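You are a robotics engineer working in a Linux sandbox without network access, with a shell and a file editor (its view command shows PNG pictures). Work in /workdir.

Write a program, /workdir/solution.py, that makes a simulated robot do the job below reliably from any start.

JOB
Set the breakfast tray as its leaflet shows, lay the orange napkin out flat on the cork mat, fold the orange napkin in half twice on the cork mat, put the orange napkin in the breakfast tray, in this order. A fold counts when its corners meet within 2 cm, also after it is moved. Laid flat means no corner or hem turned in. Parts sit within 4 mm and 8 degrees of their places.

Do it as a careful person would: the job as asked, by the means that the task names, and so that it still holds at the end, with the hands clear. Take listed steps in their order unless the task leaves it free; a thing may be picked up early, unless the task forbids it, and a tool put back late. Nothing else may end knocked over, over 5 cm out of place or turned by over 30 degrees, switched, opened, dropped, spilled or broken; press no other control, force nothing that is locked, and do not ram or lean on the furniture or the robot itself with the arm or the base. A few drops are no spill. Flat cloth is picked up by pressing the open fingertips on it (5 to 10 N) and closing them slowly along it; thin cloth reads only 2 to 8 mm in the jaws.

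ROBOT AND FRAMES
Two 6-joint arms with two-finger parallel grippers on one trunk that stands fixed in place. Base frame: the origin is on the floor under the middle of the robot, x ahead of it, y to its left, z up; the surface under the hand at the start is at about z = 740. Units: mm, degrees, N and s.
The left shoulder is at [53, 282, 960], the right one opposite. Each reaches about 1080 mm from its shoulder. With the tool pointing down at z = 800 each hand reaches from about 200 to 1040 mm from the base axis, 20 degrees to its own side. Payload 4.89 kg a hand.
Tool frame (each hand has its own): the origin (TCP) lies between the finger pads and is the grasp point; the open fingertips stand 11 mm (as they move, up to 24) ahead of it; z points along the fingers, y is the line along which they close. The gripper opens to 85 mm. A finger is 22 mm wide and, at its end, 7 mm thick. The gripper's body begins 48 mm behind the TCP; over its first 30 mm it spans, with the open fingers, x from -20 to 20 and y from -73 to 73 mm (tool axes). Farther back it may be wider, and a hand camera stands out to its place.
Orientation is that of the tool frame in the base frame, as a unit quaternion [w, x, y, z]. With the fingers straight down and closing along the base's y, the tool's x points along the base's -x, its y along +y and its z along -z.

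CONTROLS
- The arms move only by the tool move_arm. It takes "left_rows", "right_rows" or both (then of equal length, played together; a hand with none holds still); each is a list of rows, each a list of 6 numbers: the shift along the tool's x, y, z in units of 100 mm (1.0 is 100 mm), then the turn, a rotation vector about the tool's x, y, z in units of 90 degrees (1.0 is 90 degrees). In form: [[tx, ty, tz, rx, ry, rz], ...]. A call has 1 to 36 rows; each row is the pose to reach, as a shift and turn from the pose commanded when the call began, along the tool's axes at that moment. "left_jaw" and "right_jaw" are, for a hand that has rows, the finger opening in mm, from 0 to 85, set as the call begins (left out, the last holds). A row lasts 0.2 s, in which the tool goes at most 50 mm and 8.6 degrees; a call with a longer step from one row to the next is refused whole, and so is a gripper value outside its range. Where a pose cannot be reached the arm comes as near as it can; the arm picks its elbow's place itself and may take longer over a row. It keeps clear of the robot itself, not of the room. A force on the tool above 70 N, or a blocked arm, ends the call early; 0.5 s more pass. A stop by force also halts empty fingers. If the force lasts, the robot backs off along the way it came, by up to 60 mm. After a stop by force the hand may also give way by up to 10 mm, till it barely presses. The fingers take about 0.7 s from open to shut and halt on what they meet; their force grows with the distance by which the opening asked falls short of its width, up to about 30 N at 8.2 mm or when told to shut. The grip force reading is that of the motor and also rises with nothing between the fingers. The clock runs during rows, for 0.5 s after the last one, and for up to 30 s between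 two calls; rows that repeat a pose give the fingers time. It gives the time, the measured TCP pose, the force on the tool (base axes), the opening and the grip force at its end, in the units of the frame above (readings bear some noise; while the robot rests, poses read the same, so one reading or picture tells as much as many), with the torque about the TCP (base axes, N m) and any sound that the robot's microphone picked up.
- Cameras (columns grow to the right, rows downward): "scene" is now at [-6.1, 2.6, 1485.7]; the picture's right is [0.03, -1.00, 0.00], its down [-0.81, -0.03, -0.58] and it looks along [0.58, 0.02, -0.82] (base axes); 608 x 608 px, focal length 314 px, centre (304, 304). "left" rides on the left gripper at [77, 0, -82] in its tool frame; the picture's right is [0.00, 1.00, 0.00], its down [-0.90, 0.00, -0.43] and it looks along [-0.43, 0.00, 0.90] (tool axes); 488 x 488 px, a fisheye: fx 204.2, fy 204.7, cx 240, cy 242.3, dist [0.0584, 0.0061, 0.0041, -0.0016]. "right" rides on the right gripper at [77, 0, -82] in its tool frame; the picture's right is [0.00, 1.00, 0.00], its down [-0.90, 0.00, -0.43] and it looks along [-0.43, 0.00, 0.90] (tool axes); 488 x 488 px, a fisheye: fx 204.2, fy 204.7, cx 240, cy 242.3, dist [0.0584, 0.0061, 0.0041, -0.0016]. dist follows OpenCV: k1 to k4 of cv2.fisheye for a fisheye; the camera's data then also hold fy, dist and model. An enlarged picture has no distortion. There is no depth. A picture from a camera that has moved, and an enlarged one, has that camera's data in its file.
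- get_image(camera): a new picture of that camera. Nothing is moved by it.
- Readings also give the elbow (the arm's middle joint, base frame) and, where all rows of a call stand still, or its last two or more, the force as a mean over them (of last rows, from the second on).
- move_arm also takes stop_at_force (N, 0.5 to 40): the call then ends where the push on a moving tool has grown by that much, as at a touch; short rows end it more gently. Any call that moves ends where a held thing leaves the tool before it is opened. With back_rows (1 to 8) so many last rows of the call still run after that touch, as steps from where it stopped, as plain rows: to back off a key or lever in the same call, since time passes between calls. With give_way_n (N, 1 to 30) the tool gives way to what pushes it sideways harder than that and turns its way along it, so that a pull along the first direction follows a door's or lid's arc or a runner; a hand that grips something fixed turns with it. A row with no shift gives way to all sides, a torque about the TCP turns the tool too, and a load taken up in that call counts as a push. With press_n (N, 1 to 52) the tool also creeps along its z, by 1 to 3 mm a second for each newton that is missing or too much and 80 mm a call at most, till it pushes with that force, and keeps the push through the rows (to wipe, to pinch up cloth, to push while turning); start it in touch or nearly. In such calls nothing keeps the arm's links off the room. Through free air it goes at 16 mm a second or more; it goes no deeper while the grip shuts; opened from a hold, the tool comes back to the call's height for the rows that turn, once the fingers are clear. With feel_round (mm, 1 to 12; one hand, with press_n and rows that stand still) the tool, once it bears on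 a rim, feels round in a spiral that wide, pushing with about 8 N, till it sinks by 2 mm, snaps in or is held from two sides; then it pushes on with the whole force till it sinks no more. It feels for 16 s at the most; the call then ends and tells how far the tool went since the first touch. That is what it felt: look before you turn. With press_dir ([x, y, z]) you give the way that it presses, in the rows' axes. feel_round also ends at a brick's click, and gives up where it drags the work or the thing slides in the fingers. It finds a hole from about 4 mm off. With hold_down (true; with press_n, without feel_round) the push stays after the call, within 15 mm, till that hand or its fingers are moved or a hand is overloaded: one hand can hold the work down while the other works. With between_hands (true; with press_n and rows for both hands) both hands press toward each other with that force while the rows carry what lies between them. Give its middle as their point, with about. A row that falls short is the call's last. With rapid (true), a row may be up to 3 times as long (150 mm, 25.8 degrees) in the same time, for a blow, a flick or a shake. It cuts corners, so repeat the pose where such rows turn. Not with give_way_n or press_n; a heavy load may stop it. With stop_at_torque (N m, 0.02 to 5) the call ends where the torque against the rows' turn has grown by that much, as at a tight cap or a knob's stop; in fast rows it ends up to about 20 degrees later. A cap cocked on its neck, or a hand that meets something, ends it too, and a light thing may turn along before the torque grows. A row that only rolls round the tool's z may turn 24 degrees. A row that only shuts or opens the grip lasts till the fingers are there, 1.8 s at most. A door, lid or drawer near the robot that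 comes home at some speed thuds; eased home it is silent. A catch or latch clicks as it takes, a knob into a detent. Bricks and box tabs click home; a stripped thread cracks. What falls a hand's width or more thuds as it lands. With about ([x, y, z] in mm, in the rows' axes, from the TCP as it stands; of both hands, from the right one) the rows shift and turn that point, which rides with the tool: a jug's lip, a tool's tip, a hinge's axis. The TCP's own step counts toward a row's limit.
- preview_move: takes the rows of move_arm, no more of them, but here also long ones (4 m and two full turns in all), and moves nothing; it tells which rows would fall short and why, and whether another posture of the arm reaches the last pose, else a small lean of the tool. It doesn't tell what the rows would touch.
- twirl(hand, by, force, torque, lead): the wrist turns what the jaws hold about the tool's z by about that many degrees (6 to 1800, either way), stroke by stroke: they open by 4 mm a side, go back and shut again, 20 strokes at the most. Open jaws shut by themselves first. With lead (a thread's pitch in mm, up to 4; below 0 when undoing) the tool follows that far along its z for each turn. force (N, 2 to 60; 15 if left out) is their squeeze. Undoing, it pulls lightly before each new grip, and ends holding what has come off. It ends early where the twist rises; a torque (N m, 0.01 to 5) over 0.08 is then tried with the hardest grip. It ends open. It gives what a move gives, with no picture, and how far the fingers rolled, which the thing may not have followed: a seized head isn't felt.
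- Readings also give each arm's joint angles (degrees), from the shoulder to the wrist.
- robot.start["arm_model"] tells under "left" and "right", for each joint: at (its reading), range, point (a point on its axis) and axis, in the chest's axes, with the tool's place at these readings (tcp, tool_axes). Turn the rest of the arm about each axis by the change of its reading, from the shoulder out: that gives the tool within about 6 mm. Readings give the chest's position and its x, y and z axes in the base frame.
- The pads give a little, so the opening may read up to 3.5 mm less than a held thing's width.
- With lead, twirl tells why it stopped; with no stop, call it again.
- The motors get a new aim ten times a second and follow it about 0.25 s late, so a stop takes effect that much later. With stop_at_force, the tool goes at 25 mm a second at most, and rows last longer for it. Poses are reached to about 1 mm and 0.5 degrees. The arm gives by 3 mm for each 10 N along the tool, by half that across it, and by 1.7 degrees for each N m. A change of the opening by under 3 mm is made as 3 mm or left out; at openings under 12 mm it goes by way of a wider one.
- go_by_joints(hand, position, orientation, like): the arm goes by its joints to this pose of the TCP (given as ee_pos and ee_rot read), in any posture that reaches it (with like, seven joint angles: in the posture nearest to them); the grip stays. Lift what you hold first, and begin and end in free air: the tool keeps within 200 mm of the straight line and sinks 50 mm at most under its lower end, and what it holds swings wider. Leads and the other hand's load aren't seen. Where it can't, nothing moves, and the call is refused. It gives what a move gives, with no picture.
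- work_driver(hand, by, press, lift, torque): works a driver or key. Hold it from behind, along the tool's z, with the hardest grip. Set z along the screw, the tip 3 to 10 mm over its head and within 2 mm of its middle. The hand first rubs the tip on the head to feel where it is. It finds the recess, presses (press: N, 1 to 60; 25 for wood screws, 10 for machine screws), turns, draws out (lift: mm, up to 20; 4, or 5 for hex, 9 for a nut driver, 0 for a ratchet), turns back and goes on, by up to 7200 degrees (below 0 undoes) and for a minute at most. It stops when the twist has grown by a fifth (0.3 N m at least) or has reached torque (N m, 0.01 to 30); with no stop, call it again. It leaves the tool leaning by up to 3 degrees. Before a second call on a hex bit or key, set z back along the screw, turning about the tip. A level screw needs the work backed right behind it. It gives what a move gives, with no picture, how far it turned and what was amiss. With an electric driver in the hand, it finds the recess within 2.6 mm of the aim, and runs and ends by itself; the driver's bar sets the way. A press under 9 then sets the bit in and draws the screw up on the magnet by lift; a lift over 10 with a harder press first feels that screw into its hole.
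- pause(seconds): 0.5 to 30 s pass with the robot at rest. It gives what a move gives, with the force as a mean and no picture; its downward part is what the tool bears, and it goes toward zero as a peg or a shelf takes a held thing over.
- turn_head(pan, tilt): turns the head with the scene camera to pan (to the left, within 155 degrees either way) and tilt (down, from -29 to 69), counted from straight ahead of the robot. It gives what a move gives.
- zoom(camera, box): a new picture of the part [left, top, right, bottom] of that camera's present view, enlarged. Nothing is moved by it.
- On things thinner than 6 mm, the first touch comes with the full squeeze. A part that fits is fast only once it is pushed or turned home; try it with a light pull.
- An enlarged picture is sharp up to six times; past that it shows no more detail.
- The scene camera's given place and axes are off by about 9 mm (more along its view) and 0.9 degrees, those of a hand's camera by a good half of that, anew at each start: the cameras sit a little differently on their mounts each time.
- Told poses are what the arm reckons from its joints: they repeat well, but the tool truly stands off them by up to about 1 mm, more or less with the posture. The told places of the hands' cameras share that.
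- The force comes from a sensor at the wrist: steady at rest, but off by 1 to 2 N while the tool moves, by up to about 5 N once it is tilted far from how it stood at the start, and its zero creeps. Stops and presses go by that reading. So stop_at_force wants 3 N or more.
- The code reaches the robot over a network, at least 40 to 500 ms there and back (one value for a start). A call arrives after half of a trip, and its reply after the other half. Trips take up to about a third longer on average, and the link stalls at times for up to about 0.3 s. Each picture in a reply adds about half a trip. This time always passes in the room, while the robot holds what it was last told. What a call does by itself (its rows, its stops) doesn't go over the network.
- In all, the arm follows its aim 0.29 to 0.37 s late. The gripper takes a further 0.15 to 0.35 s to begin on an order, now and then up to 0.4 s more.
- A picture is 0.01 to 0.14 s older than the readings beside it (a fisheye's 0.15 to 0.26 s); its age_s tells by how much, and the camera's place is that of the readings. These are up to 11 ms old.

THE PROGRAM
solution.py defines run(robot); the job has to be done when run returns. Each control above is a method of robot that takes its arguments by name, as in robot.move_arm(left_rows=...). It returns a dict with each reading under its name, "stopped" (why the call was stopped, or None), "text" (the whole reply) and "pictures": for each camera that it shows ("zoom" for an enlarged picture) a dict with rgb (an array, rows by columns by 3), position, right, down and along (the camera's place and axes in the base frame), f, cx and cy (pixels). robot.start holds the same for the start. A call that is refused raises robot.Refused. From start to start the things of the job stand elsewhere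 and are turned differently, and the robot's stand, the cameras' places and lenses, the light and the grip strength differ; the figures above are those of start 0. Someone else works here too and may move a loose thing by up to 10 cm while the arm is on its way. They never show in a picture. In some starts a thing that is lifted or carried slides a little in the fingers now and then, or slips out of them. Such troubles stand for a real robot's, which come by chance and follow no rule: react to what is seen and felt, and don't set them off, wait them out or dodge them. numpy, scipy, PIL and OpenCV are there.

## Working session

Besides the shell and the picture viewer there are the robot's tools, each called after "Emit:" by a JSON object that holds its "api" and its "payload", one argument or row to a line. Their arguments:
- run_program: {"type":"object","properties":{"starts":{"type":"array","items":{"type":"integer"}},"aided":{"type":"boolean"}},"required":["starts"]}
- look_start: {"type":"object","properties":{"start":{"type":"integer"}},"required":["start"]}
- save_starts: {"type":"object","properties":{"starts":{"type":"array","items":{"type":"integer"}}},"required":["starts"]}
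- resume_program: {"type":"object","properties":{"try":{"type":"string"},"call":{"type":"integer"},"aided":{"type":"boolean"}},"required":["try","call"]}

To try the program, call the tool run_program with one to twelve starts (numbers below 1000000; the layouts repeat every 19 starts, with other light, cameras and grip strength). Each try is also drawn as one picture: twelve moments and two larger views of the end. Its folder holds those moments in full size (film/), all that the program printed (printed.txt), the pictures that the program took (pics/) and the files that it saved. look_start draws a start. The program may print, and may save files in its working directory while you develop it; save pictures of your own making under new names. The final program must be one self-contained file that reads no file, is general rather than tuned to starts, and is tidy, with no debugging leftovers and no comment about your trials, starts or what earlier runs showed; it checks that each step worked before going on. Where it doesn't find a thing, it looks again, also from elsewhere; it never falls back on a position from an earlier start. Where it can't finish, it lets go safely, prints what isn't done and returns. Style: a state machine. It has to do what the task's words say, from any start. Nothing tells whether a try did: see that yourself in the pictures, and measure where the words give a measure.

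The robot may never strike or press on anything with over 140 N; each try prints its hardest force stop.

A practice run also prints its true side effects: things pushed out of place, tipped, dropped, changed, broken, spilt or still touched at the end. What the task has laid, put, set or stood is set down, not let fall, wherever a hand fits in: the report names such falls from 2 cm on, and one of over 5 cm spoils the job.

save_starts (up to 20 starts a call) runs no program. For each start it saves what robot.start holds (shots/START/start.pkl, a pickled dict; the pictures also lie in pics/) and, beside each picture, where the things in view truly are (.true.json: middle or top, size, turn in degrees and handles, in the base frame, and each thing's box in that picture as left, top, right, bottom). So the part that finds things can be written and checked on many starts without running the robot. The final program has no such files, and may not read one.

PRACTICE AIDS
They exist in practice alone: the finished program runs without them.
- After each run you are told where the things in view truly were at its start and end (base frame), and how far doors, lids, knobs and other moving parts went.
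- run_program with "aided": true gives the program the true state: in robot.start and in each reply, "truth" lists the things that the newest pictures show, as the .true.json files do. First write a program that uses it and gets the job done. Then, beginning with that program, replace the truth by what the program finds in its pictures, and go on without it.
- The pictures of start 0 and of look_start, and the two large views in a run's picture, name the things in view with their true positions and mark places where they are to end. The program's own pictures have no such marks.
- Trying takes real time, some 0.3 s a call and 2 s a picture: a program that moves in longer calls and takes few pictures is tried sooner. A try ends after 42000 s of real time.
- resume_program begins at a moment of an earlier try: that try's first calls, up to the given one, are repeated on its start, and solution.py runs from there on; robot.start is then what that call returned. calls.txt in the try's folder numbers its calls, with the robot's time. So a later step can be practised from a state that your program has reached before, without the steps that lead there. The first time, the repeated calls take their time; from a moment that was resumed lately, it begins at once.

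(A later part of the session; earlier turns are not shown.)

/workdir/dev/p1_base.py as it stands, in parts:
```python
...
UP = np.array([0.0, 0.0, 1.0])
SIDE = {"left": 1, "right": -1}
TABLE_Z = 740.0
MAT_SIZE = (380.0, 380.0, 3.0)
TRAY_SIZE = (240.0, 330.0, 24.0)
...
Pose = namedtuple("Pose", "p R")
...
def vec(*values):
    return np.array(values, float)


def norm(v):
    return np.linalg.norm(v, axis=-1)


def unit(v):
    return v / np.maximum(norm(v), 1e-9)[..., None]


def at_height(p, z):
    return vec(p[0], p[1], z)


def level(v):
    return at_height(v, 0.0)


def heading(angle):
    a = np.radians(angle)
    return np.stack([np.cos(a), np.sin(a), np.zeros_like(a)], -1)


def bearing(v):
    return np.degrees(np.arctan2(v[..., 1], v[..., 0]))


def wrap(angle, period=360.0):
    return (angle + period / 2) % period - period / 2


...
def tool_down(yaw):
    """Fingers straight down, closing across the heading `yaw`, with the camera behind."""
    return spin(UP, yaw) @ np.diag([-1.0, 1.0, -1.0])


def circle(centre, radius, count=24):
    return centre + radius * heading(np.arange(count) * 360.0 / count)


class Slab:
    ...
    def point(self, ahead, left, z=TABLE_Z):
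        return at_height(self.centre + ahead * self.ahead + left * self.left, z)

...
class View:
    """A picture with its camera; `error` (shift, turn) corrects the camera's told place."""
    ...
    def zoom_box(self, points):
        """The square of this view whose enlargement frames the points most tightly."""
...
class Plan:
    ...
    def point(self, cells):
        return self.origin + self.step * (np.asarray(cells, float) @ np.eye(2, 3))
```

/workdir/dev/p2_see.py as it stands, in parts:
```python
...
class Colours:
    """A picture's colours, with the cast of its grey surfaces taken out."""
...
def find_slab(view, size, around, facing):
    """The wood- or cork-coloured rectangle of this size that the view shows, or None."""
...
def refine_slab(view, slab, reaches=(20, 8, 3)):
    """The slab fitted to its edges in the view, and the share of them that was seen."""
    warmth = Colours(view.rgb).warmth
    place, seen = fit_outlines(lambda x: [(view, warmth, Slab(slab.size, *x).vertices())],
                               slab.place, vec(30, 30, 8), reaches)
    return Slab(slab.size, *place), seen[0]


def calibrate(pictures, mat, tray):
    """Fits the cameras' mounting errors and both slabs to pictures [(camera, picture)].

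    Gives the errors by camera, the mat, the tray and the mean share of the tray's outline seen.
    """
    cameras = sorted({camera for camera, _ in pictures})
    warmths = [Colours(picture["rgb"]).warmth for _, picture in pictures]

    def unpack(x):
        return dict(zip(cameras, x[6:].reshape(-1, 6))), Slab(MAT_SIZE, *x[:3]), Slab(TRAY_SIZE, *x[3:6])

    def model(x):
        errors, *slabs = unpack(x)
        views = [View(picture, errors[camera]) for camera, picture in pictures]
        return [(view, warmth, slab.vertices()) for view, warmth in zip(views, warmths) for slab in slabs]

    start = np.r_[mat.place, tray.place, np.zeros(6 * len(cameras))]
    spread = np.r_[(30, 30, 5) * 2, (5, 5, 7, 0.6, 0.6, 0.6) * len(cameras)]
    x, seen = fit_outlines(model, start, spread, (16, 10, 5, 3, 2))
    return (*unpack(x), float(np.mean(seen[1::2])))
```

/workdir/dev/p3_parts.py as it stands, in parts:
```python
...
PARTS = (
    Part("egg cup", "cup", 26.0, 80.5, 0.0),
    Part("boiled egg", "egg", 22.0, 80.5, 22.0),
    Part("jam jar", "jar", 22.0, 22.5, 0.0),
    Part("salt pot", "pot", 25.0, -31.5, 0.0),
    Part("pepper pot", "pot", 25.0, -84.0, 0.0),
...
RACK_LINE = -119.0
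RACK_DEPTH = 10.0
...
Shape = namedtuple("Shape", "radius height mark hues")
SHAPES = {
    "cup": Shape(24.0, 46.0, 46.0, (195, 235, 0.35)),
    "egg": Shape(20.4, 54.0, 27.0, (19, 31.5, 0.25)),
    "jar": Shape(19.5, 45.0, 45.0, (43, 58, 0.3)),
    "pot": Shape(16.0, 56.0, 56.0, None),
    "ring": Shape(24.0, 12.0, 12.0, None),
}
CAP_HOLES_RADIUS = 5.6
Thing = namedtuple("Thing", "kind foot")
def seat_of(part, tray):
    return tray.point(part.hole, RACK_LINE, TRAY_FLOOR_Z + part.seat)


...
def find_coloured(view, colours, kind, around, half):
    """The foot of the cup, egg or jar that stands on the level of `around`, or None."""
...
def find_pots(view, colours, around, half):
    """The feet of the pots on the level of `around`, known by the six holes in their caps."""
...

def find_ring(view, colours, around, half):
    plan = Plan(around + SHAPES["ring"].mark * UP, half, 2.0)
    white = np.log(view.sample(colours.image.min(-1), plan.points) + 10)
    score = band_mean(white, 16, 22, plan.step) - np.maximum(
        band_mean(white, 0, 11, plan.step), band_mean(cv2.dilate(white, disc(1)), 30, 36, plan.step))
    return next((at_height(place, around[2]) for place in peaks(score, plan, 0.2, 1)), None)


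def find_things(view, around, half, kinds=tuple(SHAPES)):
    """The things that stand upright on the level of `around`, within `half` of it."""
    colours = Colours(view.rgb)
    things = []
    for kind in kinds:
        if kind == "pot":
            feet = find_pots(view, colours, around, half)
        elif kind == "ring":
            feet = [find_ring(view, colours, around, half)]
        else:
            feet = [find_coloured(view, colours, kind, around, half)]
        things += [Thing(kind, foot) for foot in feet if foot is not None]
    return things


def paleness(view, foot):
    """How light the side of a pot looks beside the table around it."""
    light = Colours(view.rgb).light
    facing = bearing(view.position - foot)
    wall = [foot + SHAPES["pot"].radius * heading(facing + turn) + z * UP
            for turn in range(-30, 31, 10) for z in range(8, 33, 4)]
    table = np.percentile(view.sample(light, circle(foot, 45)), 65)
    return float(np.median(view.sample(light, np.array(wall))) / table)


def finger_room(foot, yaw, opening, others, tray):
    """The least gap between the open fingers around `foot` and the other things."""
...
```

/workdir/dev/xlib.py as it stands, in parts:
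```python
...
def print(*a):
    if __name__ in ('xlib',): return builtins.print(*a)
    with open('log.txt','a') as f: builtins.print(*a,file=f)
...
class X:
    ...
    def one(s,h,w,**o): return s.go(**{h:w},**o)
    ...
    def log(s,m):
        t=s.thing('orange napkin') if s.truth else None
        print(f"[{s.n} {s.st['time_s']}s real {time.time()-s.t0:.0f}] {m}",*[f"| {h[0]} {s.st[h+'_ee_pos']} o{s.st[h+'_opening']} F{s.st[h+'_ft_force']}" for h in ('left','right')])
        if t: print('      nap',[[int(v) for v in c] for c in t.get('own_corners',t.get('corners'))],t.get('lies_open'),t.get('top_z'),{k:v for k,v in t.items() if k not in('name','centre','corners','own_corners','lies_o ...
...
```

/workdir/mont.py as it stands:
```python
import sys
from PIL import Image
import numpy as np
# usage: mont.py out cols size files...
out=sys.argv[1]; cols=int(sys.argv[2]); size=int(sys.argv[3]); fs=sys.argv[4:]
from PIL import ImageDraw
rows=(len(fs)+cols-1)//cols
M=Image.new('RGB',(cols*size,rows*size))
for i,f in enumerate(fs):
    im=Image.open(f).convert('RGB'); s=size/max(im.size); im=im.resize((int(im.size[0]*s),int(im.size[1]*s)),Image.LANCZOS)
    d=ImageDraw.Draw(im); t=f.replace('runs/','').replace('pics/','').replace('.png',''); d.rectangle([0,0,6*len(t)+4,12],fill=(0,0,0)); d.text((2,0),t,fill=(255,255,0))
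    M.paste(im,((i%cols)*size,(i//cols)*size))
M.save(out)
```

```bash
cd /workdir/dev; python3 - <<'EOF'
import re
s=open('p3_parts.py').read()
a=s.index('def find_ring'); b=s.index('def paleness')
s=s[:a]+'''def find_things(view, around, half, kinds=tuple(SHAPES)):
    """The things that stand upright on the level of `around`, within `half` of it."""
    colours = Colours(view.rgb)
    things = []
    for kind in kinds:
        feet = (find_pots(view, colours, around, half) if kind == "pot"
                else [find_coloured(view, colours, kind, around, half)])
        things += [Thing(kind, foot) for foot in feet if foot is not None]
    return things


def nearest(things, kind, place, within):
    """The foot of the thing of this kind that is nearest to `place`, or None."""
    feet = [thing.foot for thing in things if thing.kind == kind and norm(level(thing.foot - place)) < within]
    return min(feet, key=lambda foot: norm(foot - place), default=None)


def triangulate(sightings):
    """The point nearest to the rays [(view, a point on the ray)]."""
    rays = [unit(point - view.position) for view, point in sightings]
    across = [np.eye(3) - np.outer(ray, ray) for ray in rays]
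    return np.linalg.solve(sum(across), sum(a @ point for a, (_, point) in zip(across, sightings)))


'''+s[b:]
s=s.replace('''    "ring": Shape(24.0, 12.0, 12.0, None),\n''','')
open('p3_parts.py','w').write(s)
EOF
cat > p5_body.py <<'EOF'
# ------------------------------------------------------------------- robot

ROW_SECONDS = 0.2
ROW_TURN = 8.0
CALL_ROWS = 36
TRAVEL_SPEED = 230.0
JOINT_RANGE = vec((-165, 165), (-90, 107), (12, 162), (-60, 268), (25, 155), (-170, 170))


def shoulder(hand):
    return vec(60.0, 420.0 * SIDE[hand], 960.0)


def tip_length(opening):
    """How far the fingertips stand ahead of the TCP."""
    return np.sqrt(57.15 ** 2 - (opening / 2 - 5.8) ** 2) - 32.8


def joint_angles(hand, pose):
    """The arm's angles for a pose with the elbow up, or None beyond its reach."""
    upper, fore, offset, knuckle, tool = 425.0, 392.0, 134.0, 100.0, 242.0
    x, z = pose.R[:, 0], pose.R[:, 2]
    wrist = pose.p - tool * z - shoulder(hand)
    if norm(wrist[:2]) < offset + 5:
        return None
    swing = bearing(wrist) + SIDE[hand] * np.degrees(np.arcsin(offset / norm(wrist[:2])))
    out, hinge = heading(swing), heading(swing + 90.0)
    link = unit(np.cross(z, hinge))
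    joint = wrist - knuckle * link
    bend = ((joint @ out) ** 2 + joint[2] ** 2 - upper ** 2 - fore ** 2) / (2 * upper * fore)
    if abs(bend) > 1:
        return None
    elbow = np.arccos(bend)
    lift = np.arctan2(joint @ out, joint[2]) - np.arctan2(fore * np.sin(elbow), upper + fore * bend)
    pitch = lift + elbow + np.arctan2(link[2], link @ out)
    roll = SIDE[hand] * np.arctan2(np.cross(link, x) @ z, -link @ x)
    return np.r_[-SIDE[hand] * swing, np.degrees([lift, elbow, pitch, np.arccos(z @ hinge), roll])]


def reaches(hand, pose):
    angles = joint_angles(hand, pose)
    return angles is not None and bool(np.all((angles > JOINT_RANGE[:, 0]) & (angles < JOINT_RANGE[:, 1])))


def within_reach(hand, pose):
    """The pose, shifted toward a comfortable distance from the shoulder as far as needed."""
    easy = at_height(shoulder(hand) + 550 * unit(level(pose.p - shoulder(hand))), pose.p[2])
    shifted = (Pose(pose.p + share * (easy - pose.p), pose.R) for share in np.linspace(0, 1, 60))
    return next((option for option in shifted if reaches(hand, option)), pose)


def between(a, b, share):
    turn = Rotation.from_matrix(a.R.T @ b.R).as_rotvec()
    return Pose(a.p + share * (b.p - a.p), a.R @ Rotation.from_rotvec(share * turn).as_matrix())


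def turn_between(a, b):
    return np.degrees(Rotation.from_matrix(a.R.T @ b.R).magnitude())


def yaw_of(pose):
    return bearing(pose.R[:, 1]) - 90.0


class Body:
    """The robot's arms and cameras, in base-frame poses."""

    def __init__(self, robot):
        self.robot, self.readings = robot, robot.start
        self.errors = {camera: np.zeros(6) for camera in ("scene", *SIDE)}
        self.full_views = {}

    def pose(self, hand):
        w, x, y, z = self.readings[hand + "_ee_rot"]
        return Pose(vec(*self.readings[hand + "_ee_pos"]), Rotation.from_quat([x, y, z, w]).as_matrix())

    def opening(self, hand):
        return self.readings[hand + "_opening"]

    def shifted(self, hand, shift):
        pose = self.pose(hand)
        return Pose(pose.p + shift, pose.R)

    def raised(self, hand, z):
        return within_reach(hand, self.shifted(hand, max(z - self.pose(hand).p[2], 0) * UP))

    def _call(self, rows, jaws, **options):
        for hand in rows:
            options[hand + "_rows"] = np.asarray(rows[hand]).tolist()
            if jaws is not None:
                options[hand + "_jaw"] = float(jaws)
        self.readings = self.robot.move_arm(**options)
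        return self.readings["stopped"] is None

    def stay(self, hands, rows=1, jaws=None, **options):
        return self._call({hand: np.zeros((rows, 6)) for hand in hands}, jaws, **options)

    def move(self, paths, speed=TRAVEL_SPEED, jaws=None, settle=0, **options):
        """Takes hands through {hand: [poses]} in step with each other; tells whether they arrived."""
        steps = [{hand: self.pose(hand) for hand in paths}]
        for k in range(max(map(len, paths.values()))):
            legs = {hand: (steps[-1][hand], path[min(k, len(path) - 1)]) for hand, path in paths.items()}
            count = max(max(norm(b.p - a.p) / (speed * ROW_SECONDS), turn_between(a, b) / ROW_TURN)
                        for a, b in legs.values())
            steps += [{hand: between(*leg, share) for hand, leg in legs.items()}
                      for share in np.linspace(0, 1, int(count) + 2)[1:]]
        steps = steps[1:] + steps[-1:] * settle
        while steps:
            rows = {hand: self._rows(hand, [step[hand] for step in steps[:CALL_ROWS]]) for hand in paths}
            count = min(map(len, rows.values()))
            if not self._call({hand: rows[hand][:count] for hand in paths}, jaws, **options):
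                return False
            if any(norm(self.pose(hand).p - aim.p) > 12 for hand, aim in steps[count - 1].items()):
                return False
            steps, jaws = steps[count - 1:] if count < len(steps) else [], None
        return True

    def _rows(self, hand, poses):
        """The poses as rows, up to where their turn nears half a revolution."""
        now = self.pose(hand)
        rows = (np.r_[(pose.p - now.p) @ now.R / 100, Rotation.from_matrix(now.R.T @ pose.R).as_rotvec() * 2 / np.pi]
                for pose in poses)
        return list(itertools.takewhile(lambda row: norm(row[3:]) < 1.9, rows))

    def route(self, hand, goal, height):
        """A way to `goal` that stays above `height` and turns the wrist through its middle."""
        start = self.raised(hand, height)
        over = within_reach(hand, Pose(at_height(goal.p, max(height, goal.p[2])), goal.R))
        middle = (start.p + over.p) / 2
        outward = bearing(middle - shoulder(hand)) + 12 * SIDE[hand]
        yaws = [wrap(yaw_of(pose) - outward) for pose in (start, over)]
        halfway = (Pose(middle, tool_down(outward + np.mean(yaws))) if abs(yaws[0] - yaws[1]) > 150
                   else between(start, over, 0.5))
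        return [start, within_reach(hand, halfway), over, goal]

    def travel(self, goals, height, **options):
        return self.move({hand: self.route(hand, goal, height) for hand, goal in goals.items()}, **options)

    def turn_head(self, pan, tilt):
        self.readings = self.robot.turn_head(pan=float(pan), tilt=float(tilt))
        self.full_views.pop("scene", None)

    def look(self, camera):
        picture = self.robot.get_image(camera=camera)["pictures"][camera]
        self.full_views[camera] = picture, self.pose(camera) if camera in SIDE else None
        return View(picture, self.errors[camera])

    def zoom(self, camera, points):
        """An enlarged view that frames the points."""
        if camera not in self.full_views:
            self.look(camera)
        picture, then = self.full_views[camera]
        if then is not None:
            now = self.pose(camera)
            points = then.p + (points - now.p) @ now.R @ then.R.T
        box = View(picture, self.errors[camera]).zoom_box(points)
        return View(self.robot.zoom(camera=camera, box=box)["pictures"]["zoom"], self.errors[camera])


def camera_over(hand, point, yaw):
    """The pose, at the point's height, that puts the hand's camera straight above the point."""
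    return within_reach(hand, Pose(point + 77.0 * heading(yaw), tool_down(yaw)))


EOF
cat > p6_tray.py <<'EOF'
# ----------------------------------------------------------- state machine

PARK_Z = 1120.0
HOVER_Z = 880.0
CARRY_Z = 812.0


class Stuck(Exception):
    """The job cannot be finished."""


class Survey:
    """States that find the mat and the tray. Each state is a method that returns the next one."""

    def __init__(self, body):
        self.body = body
        self.facing = body.readings["head pan, tilt"][0]
        self.mat = self.tray = None
        self.attempts = Counter()

    def attempt(self, what, limit):
        """Counts one more go at something, and tells how many came before."""
        if self.attempts[what] >= limit:
            raise Stuck("could not " + what)
        self.attempts[what] += 1
        return self.attempts[what] - 1

    def parking(self, hand):
        angle = 1.5 * self.facing + 22 * SIDE[hand]
        return Pose(at_height(shoulder(hand) + 430 * heading(angle), PARK_Z), tool_down(angle + 18 * SIDE[hand]))

    def find_mat(self):
        tries = self.attempt("find the cork mat", 5)
        self.body.travel({hand: self.parking(hand) for hand in SIDE}, PARK_Z)
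        self.body.turn_head(self.facing + (0, 25, -25, 50, -50)[tries], 48)
        self.mat = find_slab(self.body.look("scene"), MAT_SIZE, 700 * heading(self.facing), self.facing)
        return self.find_tray if self.mat else self.find_mat

    def find_tray(self):
        tries = self.attempt("find the tray", 8)
        over = self.mat.point(-30, (-350, -500, -200, 0)[tries % 4], 1050)
        self.body.travel({"right": camera_over("right", over, self.mat.yaw)}, 1050, jaws=85, settle=1)
        self.tray = find_slab(self.body.look("right"), TRAY_SIZE, over, self.mat.yaw)
        return self.calibrate_cameras if self.tray else self.find_tray

    def calibrate_cameras(self):
        """Finds how the head's and the right hand's cameras sit, from the tray's and the mat's edges."""
        body, mat = self.body, self.mat
        around_tray = circle(self.tray.centre, 235)
        pictures = [("right", body.zoom("right", around_tray).picture),
                    ("scene", body.zoom("scene", circle(mat.centre, 300)).picture)]
        for turn, z in ((-80, 900), (0, 865), (100, 900)):
            body.travel({"right": camera_over("right", mat.point(-150, -150, z), mat.yaw + turn)}, z, settle=2)
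            pictures.append(("right", body.zoom("right", circle(mat.point(-150, -150), 110)).picture))
        errors, self.mat, self.tray, seen = calibrate(pictures, mat, self.tray)
        body.errors.update(errors)
        return self.choose_part if seen > 0.6 else self.find_mat


class TraySetting(Survey):
    """States that stand the parts in the tray's rack, with the right hand."""

    def __init__(self, body):
        super().__init__(body)
        self.waiting = list(PARTS)
        self.things = []
        self.target = self.width = None

    @property
    def part(self):
        return self.waiting[0]

    def loose(self, kind):
        return [thing.foot for thing in self.things if thing.kind == kind]

    def note(self, seen):
        """Updates where the things stand that are not in the rack yet."""
        seats = [seat_of(part, self.tray) for part in PARTS if part not in self.waiting]
        for thing in seen:
            if all(norm(level(thing.foot - seat)) > 20 for seat in seats):
                self.forget(thing.foot)
                if thing.kind != "pot":
                    self.things = [old for old in self.things if old.kind != thing.kind]
                self.things.append(thing)

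    def forget(self, place):
        self.things = [thing for thing in self.things if norm(level(thing.foot - place)) > 22]

    def missing(self):
        wanted = Counter(part.kind for part in self.waiting)
        return [kind for kind in wanted if len(self.loose(kind)) != wanted[kind]]

    def choose_part(self):
        if not self.waiting:
            return self.inspect_napkin
        if self.part.kind in self.missing():
            return self.search_parts
        feet = self.loose(self.part.kind)
        self.target = feet[0]
        return self.tell_salt if len(feet) > 1 else self.pick_part

    def search_parts(self):
        """Looks over the tray's surroundings, tile by tile, till everything still needed is found."""
        tries = self.attempt("find the " + self.part.name, 5)
        ahead, left, z = ((-70, 0, 1020), (-150, -80, 980), (-120, 150, 980))[tries % 3]
        self.body.travel({"right": camera_over("right", self.tray.point(ahead, left, z), self.tray.yaw)},
                         HOVER_Z, jaws=85, settle=2)
        self.things = []
        for tile in ((-180, 130), (-180, -40), (-180, -210), (-30, -240), (-150, 280), (-30, -70), (-30, 100),
                     (0, 270), (120, -240)):
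            centre = self.tray.point(*tile)
            self.note(find_things(self.body.zoom("right", circle(centre + 40 * UP, 115)), centre, 150))
            if not self.missing():
                break
        return self.choose_part

    def tell_salt(self):
        """Looks at both pots from the side; the paler one holds the salt."""
        self.attempt("tell the salt from the pepper", 8)
        shades = []
        for foot in self.loose("pot"):
            others = [thing.foot for thing in self.things if thing.foot is not foot]

            def free_view(turn):
                line = foot + np.outer((30, 50, 70), heading(self.tray.yaw + turn))
                return min(45, *(norm((line - other)[:, :2]).min() for other in others))

            side = max((-60, 60, -90, 90, -30, 30), key=free_view)
            eye = at_height(foot + 190 * heading(self.tray.yaw + side), HOVER_Z)
            self.body.travel({"right": camera_over("right", eye, self.tray.yaw - 45 * np.sign(side))},
                             HOVER_Z, jaws=85, settle=1)
            view = self.body.zoom("right", circle(foot + 25 * UP, 60))
            seen = nearest(find_things(view, foot, 40, ["pot"]), "pot", foot, 15)
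            if seen is None:
                return self.search_parts
            shades.append(paleness(view, seen))
        self.target = self.loose("pot")[int(np.argmax(shades))]
        return self.pick_part if max(shades) > 1.15 * min(shades) else self.search_parts

    def sight(self, pose, jaws):
        """Goes to the pose and gives (view, the target's mark as seen), or None if it has gone."""
        self.body.travel({"right": pose}, pose.p[2], jaws=jaws, settle=2)
        view = self.body.zoom("right", circle(self.target + 40 * UP, 75))
        seen = find_things(view, self.target, 110)
        foot = nearest(seen, self.part.kind, self.target, 18)
        self.forget(self.target)
        self.note(seen)
        return None if foot is None else (view, foot + SHAPES[self.part.kind].mark * UP)

    def grip_yaw(self, opening):
        others = [thing for thing in self.things if norm(level(thing.foot - self.target)) > 22]
        others += [Thing(part.kind, seat_of(part, self.tray)) for part in PARTS
                   if part not in self.waiting and part.hole != self.part.hole]
        yaws = self.tray.yaw + np.arange(-90, 91, 10)
        return max(yaws, key=lambda yaw: min(finger_room(self.target, yaw, opening, others, self.tray), 12)
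                   - 0.01 * abs(yaw - self.tray.yaw))

    def pick_part(self):
        self.attempt("pick up the " + self.part.name, 7)
        body, shape = self.body, SHAPES[self.part.kind]
        opening = 2 * shape.radius + 14
        first = self.sight(camera_over("right", at_height(self.target, HOVER_Z), self.tray.yaw), 85)
        if first is None:
            return self.choose_part
        self.target = first[1] - shape.mark * UP
        grip = tool_down(self.grip_yaw(opening))
        second = self.sight(Pose(at_height(self.target, HOVER_Z - 20), grip), opening)
        if second is None:
            return self.choose_part
        foot = triangulate([first, second]) - shape.mark * UP
        if not -3 < foot[2] - TABLE_Z < 32 or norm(level(foot - self.target)) > 6:
            return self.choose_part
        lift = self.part.tips + tip_length(2 * shape.radius)
        arrived = (body.move({"right": [Pose(foot + (shape.height + 32) * UP, grip)]})
                   and body.move({"right": [Pose(foot + lift * UP, grip)]}, speed=25, stop_at_force=5))
        if arrived:
            body.stay(["right"], jaws=2 * shape.radius - (5 if self.part.kind == "egg" else 10))
            self.width = body.opening("right")
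            if abs(self.width - 2 * shape.radius) < 4.5:
                self.forget(foot)
                return self.carry_part
        self.let_go()
        return self.search_parts

    def let_go(self):
        self.body.stay(["right"], jaws=2 * SHAPES[self.part.kind].radius + 10)
        self.body.move({"right": [self.body.raised("right", HOVER_Z)]}, speed=120, settle=1)

    def holding(self):
        return self.body.opening("right") > self.width - 2

    def carry_part(self):
        """Brings the part over the rack, and takes a fresh look at where the tray stands."""
        body = self.body
        body.travel({"right": camera_over("right", self.tray.point(-40, RACK_LINE, HOVER_Z + 15), self.tray.yaw)},
                    HOVER_Z, settle=2)
        if self.holding():
            rack = np.array([self.tray.point(a, b, 760) for a in (-130, 130) for b in (-180, 0)])
            tray, seen = refine_slab(body.zoom("right", rack), self.tray)
            if seen > 0.2:
                self.tray = tray
            return self.seat_part
        self.let_go()
        return self.search_parts

    def seat_part(self):
        body, part = self.body, self.part
        home = Pose(seat_of(part, self.tray) + (part.tips + tip_length(self.width)) * UP, tool_down(self.tray.yaw))
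        body.travel({"right": Pose(home.p + (RACK_DEPTH + 14) * UP, home.R)}, HOVER_Z + 15, settle=1)
        if self.holding():
            body.move({"right": [Pose(home.p - 3 * UP, home.R)]}, speed=12, stop_at_force=3.5)
            if part.kind != "egg" and body.pose("right").p[2] > home.p[2] + 4:
                body.stay(["right"], 5, press_n=6, feel_round=4)
        self.let_go()
        return self.check_part

    def check_part(self):
        seat = seat_of(self.part, self.tray)
        view = self.body.zoom("right", circle(seat + 40 * UP, 45))
        if nearest(find_things(view, seat, 50, [self.part.kind]), self.part.kind, seat, 3.5) is None:
            return self.search_parts
        self.waiting.pop(0)
        return self.choose_part


EOF
python3 - <<'EOF'
s=open('p2_see.py').read()
s=s.replace("the mat, the tray and the mean share of the tray's outline seen.","the mat, the tray, and how much of the worse seen outline was matched.")
s=s.replace("float(np.mean(seen[1::2]))","min(max(seen[0::2]), max(seen[1::2]))")
open('p2_see.py','w').write(s)
EOF
cat > dbg.py <<'EOF'

# ---- dev logging
import time, pickle, traceback
np.set_printoptions(precision=1, suppress=True, linewidth=200)
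T0=time.time()
def LOG(*a):
    with open('log.txt','a') as f: print(*a,file=f)
class Spy:
    def __init__(s,r):
        s._r=r; s.start=r.start; s.Refused=r.Refused; s.n=0; s.truth=r.start.get('truth'); s.t=0; s.npic=0
        if 'left_ee_pos' not in s.start: s.start=s.pause(seconds=0.5)
    def thing(s,n,key='centre'): return next((t for t in s.truth or [] if t['name']==n and key in t),None)
    def __getattr__(s,name):
        def call(**k):
            r=getattr(s._r,name)(**k); s.n+=1; s.t=r.get('time_s',s.t)
            if r.get('truth'): s.truth=r['truth']
            m=f"  [{s.n} {s.t}s r{time.time()-T0:.0f}] {name} "+' '.join(f"{a.replace('left','l').replace('right','r')}={len(v) if a.endswith('rows') else (round(v,1) if isinstance(v,float) else v)}" for a,v in k.items() if a!='box')
            for h in SIDE:
                if h+'_rows' in k and h+'_ee_pos' in r: m+=f" | {h[0]} {r[h+'_ee_pos']} o{r[h+'_opening']} g{r[h+'_gripper_force']} F{r[h+'_ft_force']}"
            if r['pictures']: s.npic+=1; m+=f' PIC{s.npic}'
            for l in r['text'].split('\n'):
                if not l.startswith(('time_s','left_','right_','chest','head','left joints','right joints','taken')) and 'has an f' not in l and l.strip(): m+='\n     TEXT '+l[:200]
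            t=s.thing('orange napkin')
            if t and t.get('own_corners')!=s.__dict__.get('last'):
                s.last=t.get('own_corners'); m+=f"\n     nap {[[int(v) for v in c] for c in t['own_corners']]} {t.get('lies_open')} {t.get('top_z')}"
            LOG(m); return r
        return call
def traced(name,fmt=str):
    f=globals()[name]
    def g(*a,**k):
        r=f(*a,**k); LOG('    ->',name,fmt(r)); return r
    globals()[name]=g
traced('find_things',lambda r:[(t.kind,np.round(t.foot,1).tolist()) for t in r]); traced('triangulate'); traced('paleness')
traced('refine_slab',lambda r:(np.round(r[0].place,2).tolist(),round(r[1],2)))
def _cal(r):
    pickle.dump((r[0],r[1].place,r[2].place),open('cal.pkl','wb')); return ({k:np.round(v,3).tolist() for k,v in r[0].items()},np.round(r[1].place,2).tolist(),np.round(r[2].place,2).tolist(),round(r[3],2))
traced('calibrate',_cal)
def drive(job,state,until=()):
    try:
        while state is not None and state.__name__ not in until:
            LOG('STATE',state.__name__); state=state()
    except Exception:
        LOG(traceback.format_exc()); print(traceback.format_exc()[-200:])
    return state
EOF
cat > e5.py <<'EOF'
class Job(TraySetting):
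    def inspect_napkin(self): return None
def run(robot):
    spy=Spy(robot); job=Job(Body(spy)); drive(job,job.find_mat)
    job.body.travel({"right": camera_over("right", job.tray.point(-70,0,1020), job.tray.yaw)},900); job.body.look('right')
    for t in spy.truth or []:
        if 'tilt' in t: LOG('END',t['name'],t['centre'],t['tilt'],t['foot_top_z'])
EOF
../mk p1_base.py p2_see.py p3_parts.py p5_body.py p6_tray.py dbg.py e5.py
```

```text
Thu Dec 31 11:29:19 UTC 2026
```

Emit:
{"api": "run_program", "payload": {
  "starts": [1,2,10,14],
  "aided": true
}}

```text
start 1: the program ran to its end; ended at 131 s after 80 calls; force stops 0; side effects: none; picture: runs/007_start1/film.png
truly, at the start (base frame, mm): egg cup middle [499.0, -271.0, 763.0], turned -81.0 degrees; boiled egg middle [517.0, -383.0, 771.0], turned -94.0 degrees; salt pot middle [513.0, -181.0, 768.0], turned -163.0 degrees; pepper pot middle [530.0, -61.0, 768.0], turned -5.0 degrees; little jam jar middle [514.0, -457.0, 762.0], turned 66.0 degrees; orange napkin middle [657.0, 454.0, 758.0], its own corners [[615.0, 467.0, 745.0], [640.0, 379.0, 741.0], [657.0, 536.0, 756.0], [644.0, 545.0, 741.0]], 20% lying open; cork mat top [663.0, 175.0, 743.0], turned -90.0 degrees; breakfast tray top [688.0, -170.0, 746.0], turned -90.0 degrees; breakfast tray middle [688.0, -210.0, 752.0], turned -90.0 degrees; breakfast tray leaflet middle [981.0, -174.0, 873.0], turned -92.0 degrees; egg ring middle [517.0, -383.0, 746.0], turned -94.0 degrees
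truly, at the end (base frame, mm): egg cup middle [752.0, -337.0, 775.0], turned -75.0 degrees; boiled egg middle [517.0, -383.0, 771.0], turned -94.0 degrees; salt pot middle [513.0, -181.0, 768.0], turned -163.0 degrees; pepper pot middle [530.0, -61.0, 768.0], turned -5.0 degrees; little jam jar middle [514.0, -457.0, 762.0], turned 66.0 degrees; orange napkin middle [657.0, 454.0, 758.0], its own corners [[615.0, 467.0, 745.0], [640.0, 379.0, 741.0], [657.0, 536.0, 756.0], [644.0, 545.0, 741.0]], 20% lying open; cork mat top [663.0, 175.0, 743.0], turned -90.0 degrees; breakfast tray top [683.0, -177.0, 746.0], turned -92.0 degrees; breakfast tray middle [682.0, -217.0, 752.0], turned -92.0 degrees; breakfast tray leaflet middle [981.0, -174.0, 873.0], turned -92.0 degrees; egg ring middle [517.0, -383.0, 746.0], turned -94.0 degrees; rack post middle [543.0, 920.0, 872.0], turned -90.0 degrees
 in search_parts
    tries = self.attempt("find the " + self.part.name, 5)
  File "solution.py", line 644, in attempt
    raise Stuck("could not " + what)
<run_path>.Stuck: could not find the egg cup

start 2: the program ran to its end; ended at 179 s after 122 calls; force stops 0; side effects: none; picture: runs/007_start2/film.png
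truly, at the start (base frame, mm): egg cup middle [447.0, -326.0, 763.0], turned 118.0 degrees; boiled egg middle [447.0, -642.0, 767.0], turned 97.0 degrees; salt pot middle [469.0, -488.0, 768.0], turned 155.0 degrees; pepper pot middle [407.0, -242.0, 768.0], turned 135.0 degrees; little jam jar middle [456.0, -409.0, 762.0], turned 104.0 degrees; orange napkin middle [592.0, 258.0, 761.0], its own corners [[566.0, 282.0, 741.0], [604.0, 178.0, 743.0], [542.0, 284.0, 741.0], [581.0, 364.0, 741.0]], 19% lying open; cork mat top [613.0, -25.0, 743.0], turned -90.0 degrees; breakfast tray top [638.0, -370.0, 746.0], turned -90.0 degrees; egg ring middle [456.0, -552.0, 746.0], turned -90.0 degrees; breakfast tray middle [638.0, -410.0, 752.0], turned -90.0 degrees
truly, at the end (base frame, mm): egg cup middle [719.0, -529.0, 769.0], turned 115.0 degrees; boiled egg middle [719.0, -529.0, 797.0], turned 97.0 degrees; salt pot middle [469.0, -488.0, 768.0], turned 155.0 degrees; pepper pot middle [407.0, -242.0, 768.0], turned 135.0 degrees; little jam jar middle [456.0, -409.0, 762.0], turned 104.0 degrees; orange napkin middle [592.0, 258.0, 761.0], its own corners [[566.0, 282.0, 741.0], [604.0, 178.0, 743.0], [542.0, 284.0, 741.0], [581.0, 364.0, 741.0]], 19% lying open; cork mat top [613.0, -25.0, 743.0], turned -90.0 degrees; breakfast tray top [638.0, -370.0, 746.0], turned -90.0 degrees; breakfast tray middle [638.0, -410.0, 752.0], turned -90.0 degrees; breakfast tray leaflet middle [922.0, -429.0, 873.0], turned -83.0 degrees; egg ring middle [456.0, -552.0, 746.0], turned -90.0 degrees; rack post middle [493.0, 720.0, 872.0], turned -90.0 degrees; rack post middle [563.0, 720.0, 872.0], turned -90.0 degrees; rack post middle [633.0, 720.0, 872.0], turned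 -90.0 degrees; rack post middle [703.0, 720.0, 872.0], turned -90.0 degrees
 search_parts
    tries = self.attempt("find the " + self.part.name, 5)
  File "solution.py", line 644, in attempt
    raise Stuck("could not " + what)
<run_path>.Stuck: could not find the boiled egg

start 10: the program ran to its end; ended at 123 s after 98 calls; force stops 0; side effects: none; picture: runs/007_start10/film.png
truly, at the start (base frame, mm): egg cup middle [304.0, -320.0, 763.0], turned -86.0 degrees; boiled egg middle [357.0, -513.0, 767.0], turned -100.0 degrees; salt pot middle [276.0, -90.0, 768.0], turned -67.0 degrees; pepper pot middle [273.0, -212.0, 768.0], turned 132.0 degrees; little jam jar middle [332.0, -235.0, 762.0], turned -95.0 degrees; orange napkin middle [419.0, 458.0, 762.0], its own corners [[398.0, 476.0, 741.0], [432.0, 374.0, 743.0], [368.0, 499.0, 754.0], [419.0, 560.0, 741.0]], 17% lying open; cork mat top [463.0, 125.0, 743.0], turned -90.0 degrees; breakfast tray top [488.0, -220.0, 746.0], turned -90.0 degrees; breakfast tray middle [488.0, -260.0, 752.0], turned -90.0 degrees; breakfast tray leaflet middle [796.0, -89.0, 873.0], turned -82.0 degrees; egg ring middle [306.0, -402.0, 746.0], turned -90.0 degrees
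truly, at the end (base frame, mm): egg cup middle [566.0, -378.0, 769.0], turned -84.0 degrees; boiled egg middle [566.0, -378.0, 797.0], turned -100.0 degrees; salt pot middle [276.0, -90.0, 768.0], turned -67.0 degrees; pepper pot middle [273.0, -212.0, 768.0], turned 132.0 degrees; little jam jar middle [332.0, -235.0, 762.0], turned -95.0 degrees; orange napkin middle [419.0, 458.0, 762.0], its own corners [[398.0, 476.0, 741.0], [432.0, 374.0, 743.0], [368.0, 499.0, 754.0], [419.0, 560.0, 741.0]], 17% lying open; cork mat top [463.0, 125.0, 743.0], turned -90.0 degrees; breakfast tray top [487.0, -219.0, 746.0], turned -90.0 degrees; breakfast tray middle [486.0, -259.0, 752.0], turned -90.0 degrees; egg ring middle [306.0, -402.0, 746.0], turned -90.0 degrees; rack post middle [483.0, 870.0, 872.0], turned -90.0 degrees; breakfast tray leaflet middle [796.0, -89.0, 873.0], turned -82.0 degrees; rack post middle [553.0, 870.0, 872.0], turned -90.0 degrees
 search_parts
    tries = self.attempt("find the " + self.part.name, 5)
  File "solution.py", line 644, in attempt
    raise Stuck("could not " + what)
<run_path>.Stuck: could not find the boiled egg

start 14: the program ran to its end; ended at 96 s after 73 calls; force stops 0; side effects: none; picture: runs/007_start14/film.png
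truly, at the start (base frame, mm): egg cup middle [248.0, -669.0, 763.0], turned -108.0 degrees; boiled egg middle [295.0, -572.0, 767.0], turned 139.0 degrees; salt pot middle [380.0, -494.0, 768.0], turned -135.0 degrees; pepper pot middle [352.0, -542.0, 768.0], turned -121.0 degrees; little jam jar middle [320.0, -634.0, 762.0], turned -144.0 degrees; orange napkin middle [854.0, -250.0, 763.0], its own corners [[865.0, -211.0, 741.0], [785.0, -297.0, 743.0], [850.0, -216.0, 767.0], [958.0, -195.0, 741.0]], 20% lying open; cork mat top [663.0, -486.0, 743.0], turned -135.0 degrees; breakfast tray top [437.0, -748.0, 746.0], turned -135.0 degrees; egg ring middle [180.0, -748.0, 746.0], turned -135.0 degrees; breakfast tray middle [409.0, -776.0, 752.0], turned -135.0 degrees; lemon square middle [18.0, -1167.0, 762.0], turned -137.0 degrees; brownie middle [-52.0, -1096.0, 762.0], turned -132.0 degrees; breakfast tray leaflet middle [596.0, -1009.0, 873.0], turned -132.0 degrees
truly, at the end (base frame, mm): egg cup middle [379.0, -909.0, 775.0], turned -111.0 degrees; boiled egg middle [295.0, -572.0, 767.0], turned 139.0 degrees; salt pot middle [380.0, -494.0, 768.0], turned -135.0 degrees; pepper pot middle [352.0, -542.0, 768.0], turned -121.0 degrees; little jam jar middle [320.0, -634.0, 762.0], turned -144.0 degrees; orange napkin middle [854.0, -250.0, 763.0], its own corners [[865.0, -211.0, 741.0], [785.0, -297.0, 743.0], [850.0, -216.0, 767.0], [958.0, -195.0, 741.0]], 20% lying open; cork mat top [663.0, -486.0, 743.0], turned -135.0 degrees; breakfast tray top [438.0, -744.0, 746.0], turned -135.0 degrees; breakfast tray middle [410.0, -772.0, 752.0], turned -135.0 degrees; breakfast tray leaflet middle [596.0, -1009.0, 873.0], turned -132.0 degrees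; egg ring middle [180.0, -748.0, 746.0], turned -135.0 degrees
 in search_parts
    tries = self.attempt("find the " + self.part.name, 5)
  File "solution.py", line 644, in attempt
    raise Stuck("could not " + what)
<run_path>.Stuck: could not find the egg cup
```

```bash
cd /workdir; for s in 1 2 10 14; do echo == $s; grep -E "calibrate |triang|refine|feel|stop_at_force=3|jaw=3[58]" runs/007_start$s/log.txt | cut -c1-250; done; grep -A4 "STATE check_part" runs/007_start2/log.txt | cut -c1-150; python3 mont.py pics/m.png 5 360 $(ls runs/007_start1/pics/*zoom.png | head -5)
```

```text
== 1
    -> calibrate ({'right': [1.007, 4.744, -0.913, -0.275, 0.099, 0.039], 'scene': [-4.286, -3.521, -2.611, 1.243, -0.469, -0.189]}, [666.26, 172.09, 0.26], [692.48, -213.68, 0.21], np.float64(1.0))
    -> triangulate [ 502.8 -274.3  787.5]
  [30 53.0s r105] move_arm r_rows=1 r_jaw=38.0 | r [502.7, -274.4, 788.8] o46.7 g42.1 F[0.2, 0.0, -0.1]
    -> refine_slab ([692.07, -213.32, 0.19], np.float64(0.45))
  [34 61.8s r127] move_arm stop_at_force=3.5 r_rows=12 | r [772.9, -331.6, 804.9] o46.7 g41.8 F[0.5, 0.4, 0.6]
  [35 79.4s r181] move_arm press_n=6 feel_round=4 r_rows=5 | r [771.1, -330.4, 797.3] o46.0 g39.6 F[0.7, -4.3, 4.5]
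== 2
    -> calibrate ({'right': [3.876, 0.641, -2.257, -0.478, -0.352, 0.155], 'scene': [2.097, 0.829, -14.35, 0.942, 0.597, -0.154]}, [612.08, -16.16, 0.01], [636.9, -409.24, -0.03], np.float64(1.0))
    -> triangulate [ 446.3 -325.8  787.4]
  [30 52.6s r104] move_arm r_rows=1 r_jaw=38.0 | r [445.6, -325.9, 788.7] o38.1 g0.0 F[-0.1, 0.4, 0.2]
    -> triangulate [ 459.6 -258.8  787.9]
  [49 80.9s r161] move_arm r_rows=1 r_jaw=38.0 | r [459.6, -259.1, 789.6] o47.5 g18.7 F[0.0, 0.1, 0.7]
    -> refine_slab ([637.54, -409.37, -0.01], np.float64(0.45))
  [53 90.6s r185] move_arm stop_at_force=3.5 r_rows=12 | r [718.2, -528.2, 796.1] o47.5 g18.7 F[0.9, 0.2, 0.4]
    -> triangulate [ 446.1 -641.6  766.9]
  [63 108.7s r218] move_arm r_rows=1 r_jaw=35.8 | r [446.2, -642.5, 784.4] o40.5 g10.2 F[0.0, -0.2, 0.3]
    -> refine_slab ([637.47, -409.34, -0.01], np.float64(0.47))
  [67 118.3s r245] move_arm stop_at_force=3.5 r_rows=12 | r [718.6, -528.6, 814.9] o40.5 g11.3 F[0.8, 0.2, 0.5]
== 10
    -> calibrate ({'right': [-1.43, 2.983, -0.102, -0.499, 0.246, -0.524], 'scene': [-2.211, 1.077, 4.273, -0.321, 0.349, 0.103]}, [462.03, 125.82, 0.2], [487.89, -259.85, 0.14], np.float64(1.0))
    -> triangulate [ 303.2 -319.1  787.5]
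  [24 37.5s r70] move_arm r_rows=1 r_jaw=38.0 | r [304.0, -319.4, 800.6] o47.6 g28.1 F[0.4, -0.5, 1.3]
    -> refine_slab ([487.63, -259.47, 0.09], np.float64(0.45))
  [28 43.8s r86] move_arm stop_at_force=3.5 r_rows=12 | r [568.6, -378.2, 814.9] o47.6 g28.3 F[-0.2, 0.1, -0.5]
  [29 61.8s r138] move_arm press_n=6 feel_round=4 r_rows=5 | r [566.1, -376.9, 805.3] o47.6 g27.0 F[1.1, -3.5, 3.5]
    -> triangulate [ 356.6 -512.6  766.7]
  [39 76.1s r166] move_arm r_rows=1 r_jaw=35.8 | r [357.2, -513.2, 784.2] o40.3 g13.3 F[0.0, 0.2, 0.1]
    -> refine_slab ([485.83, -258.15, -0.41], np.float64(0.46))
  [43 84.3s r189] move_arm stop_at_force=3.5 r_rows=12 | r [566.2, -377.7, 814.7] o40.3 g12.6 F[-0.2, 0.5, 0.5]
== 14
    -> calibrate ({'right': [1.977, 3.376, -1.424, 0.227, 0.121, -0.232], 'scene': [-3.675, -0.364, -2.351, -0.344, -0.16, 0.336]}, [663.0, -487.59, -45.06], [407.38, -777.41, -45.06], np.float64(1.0))
    -> triangulate [ 247.2 -670.   786.8]
  [23 38.0s r72] move_arm r_rows=1 r_jaw=38.0 | r [247.3, -670.7, 787.7] o47.2 g35.7 F[-0.1, 0.3, -0.5]
    -> refine_slab ([407.44, -777.46, -45.04], np.float64(0.46))
  [27 45.7s r91] move_arm stop_at_force=3.5 r_rows=12 | r [379.9, -919.4, 803.0] o47.2 g35.5 F[-0.1, -0.2, 0.2]
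  [28 63.0s r139] move_arm press_n=6 feel_round=4 r_rows=5 | r [388.5, -921.6, 796.9] o47.2 g35.0 F[1.5, 2.3, 4.9]
STATE check_part
  [56 94.3s r194] zoom camera=right PIC31
    -> find_things [('cup', [719.5, -527.6, 746.0])]
STATE choose_part
STATE pick_part
--
STATE check_part
  [70 122.0s r254] zoom camera=right PIC35
    -> find_things []
STATE search_parts
  [71 126.3s r260] move_arm r_rows=10 r_jaw=85.0 | r [645.0, -410.0, 1020.6] o85.3 g0.0 F[0.6, 0.1, -0.6]
```

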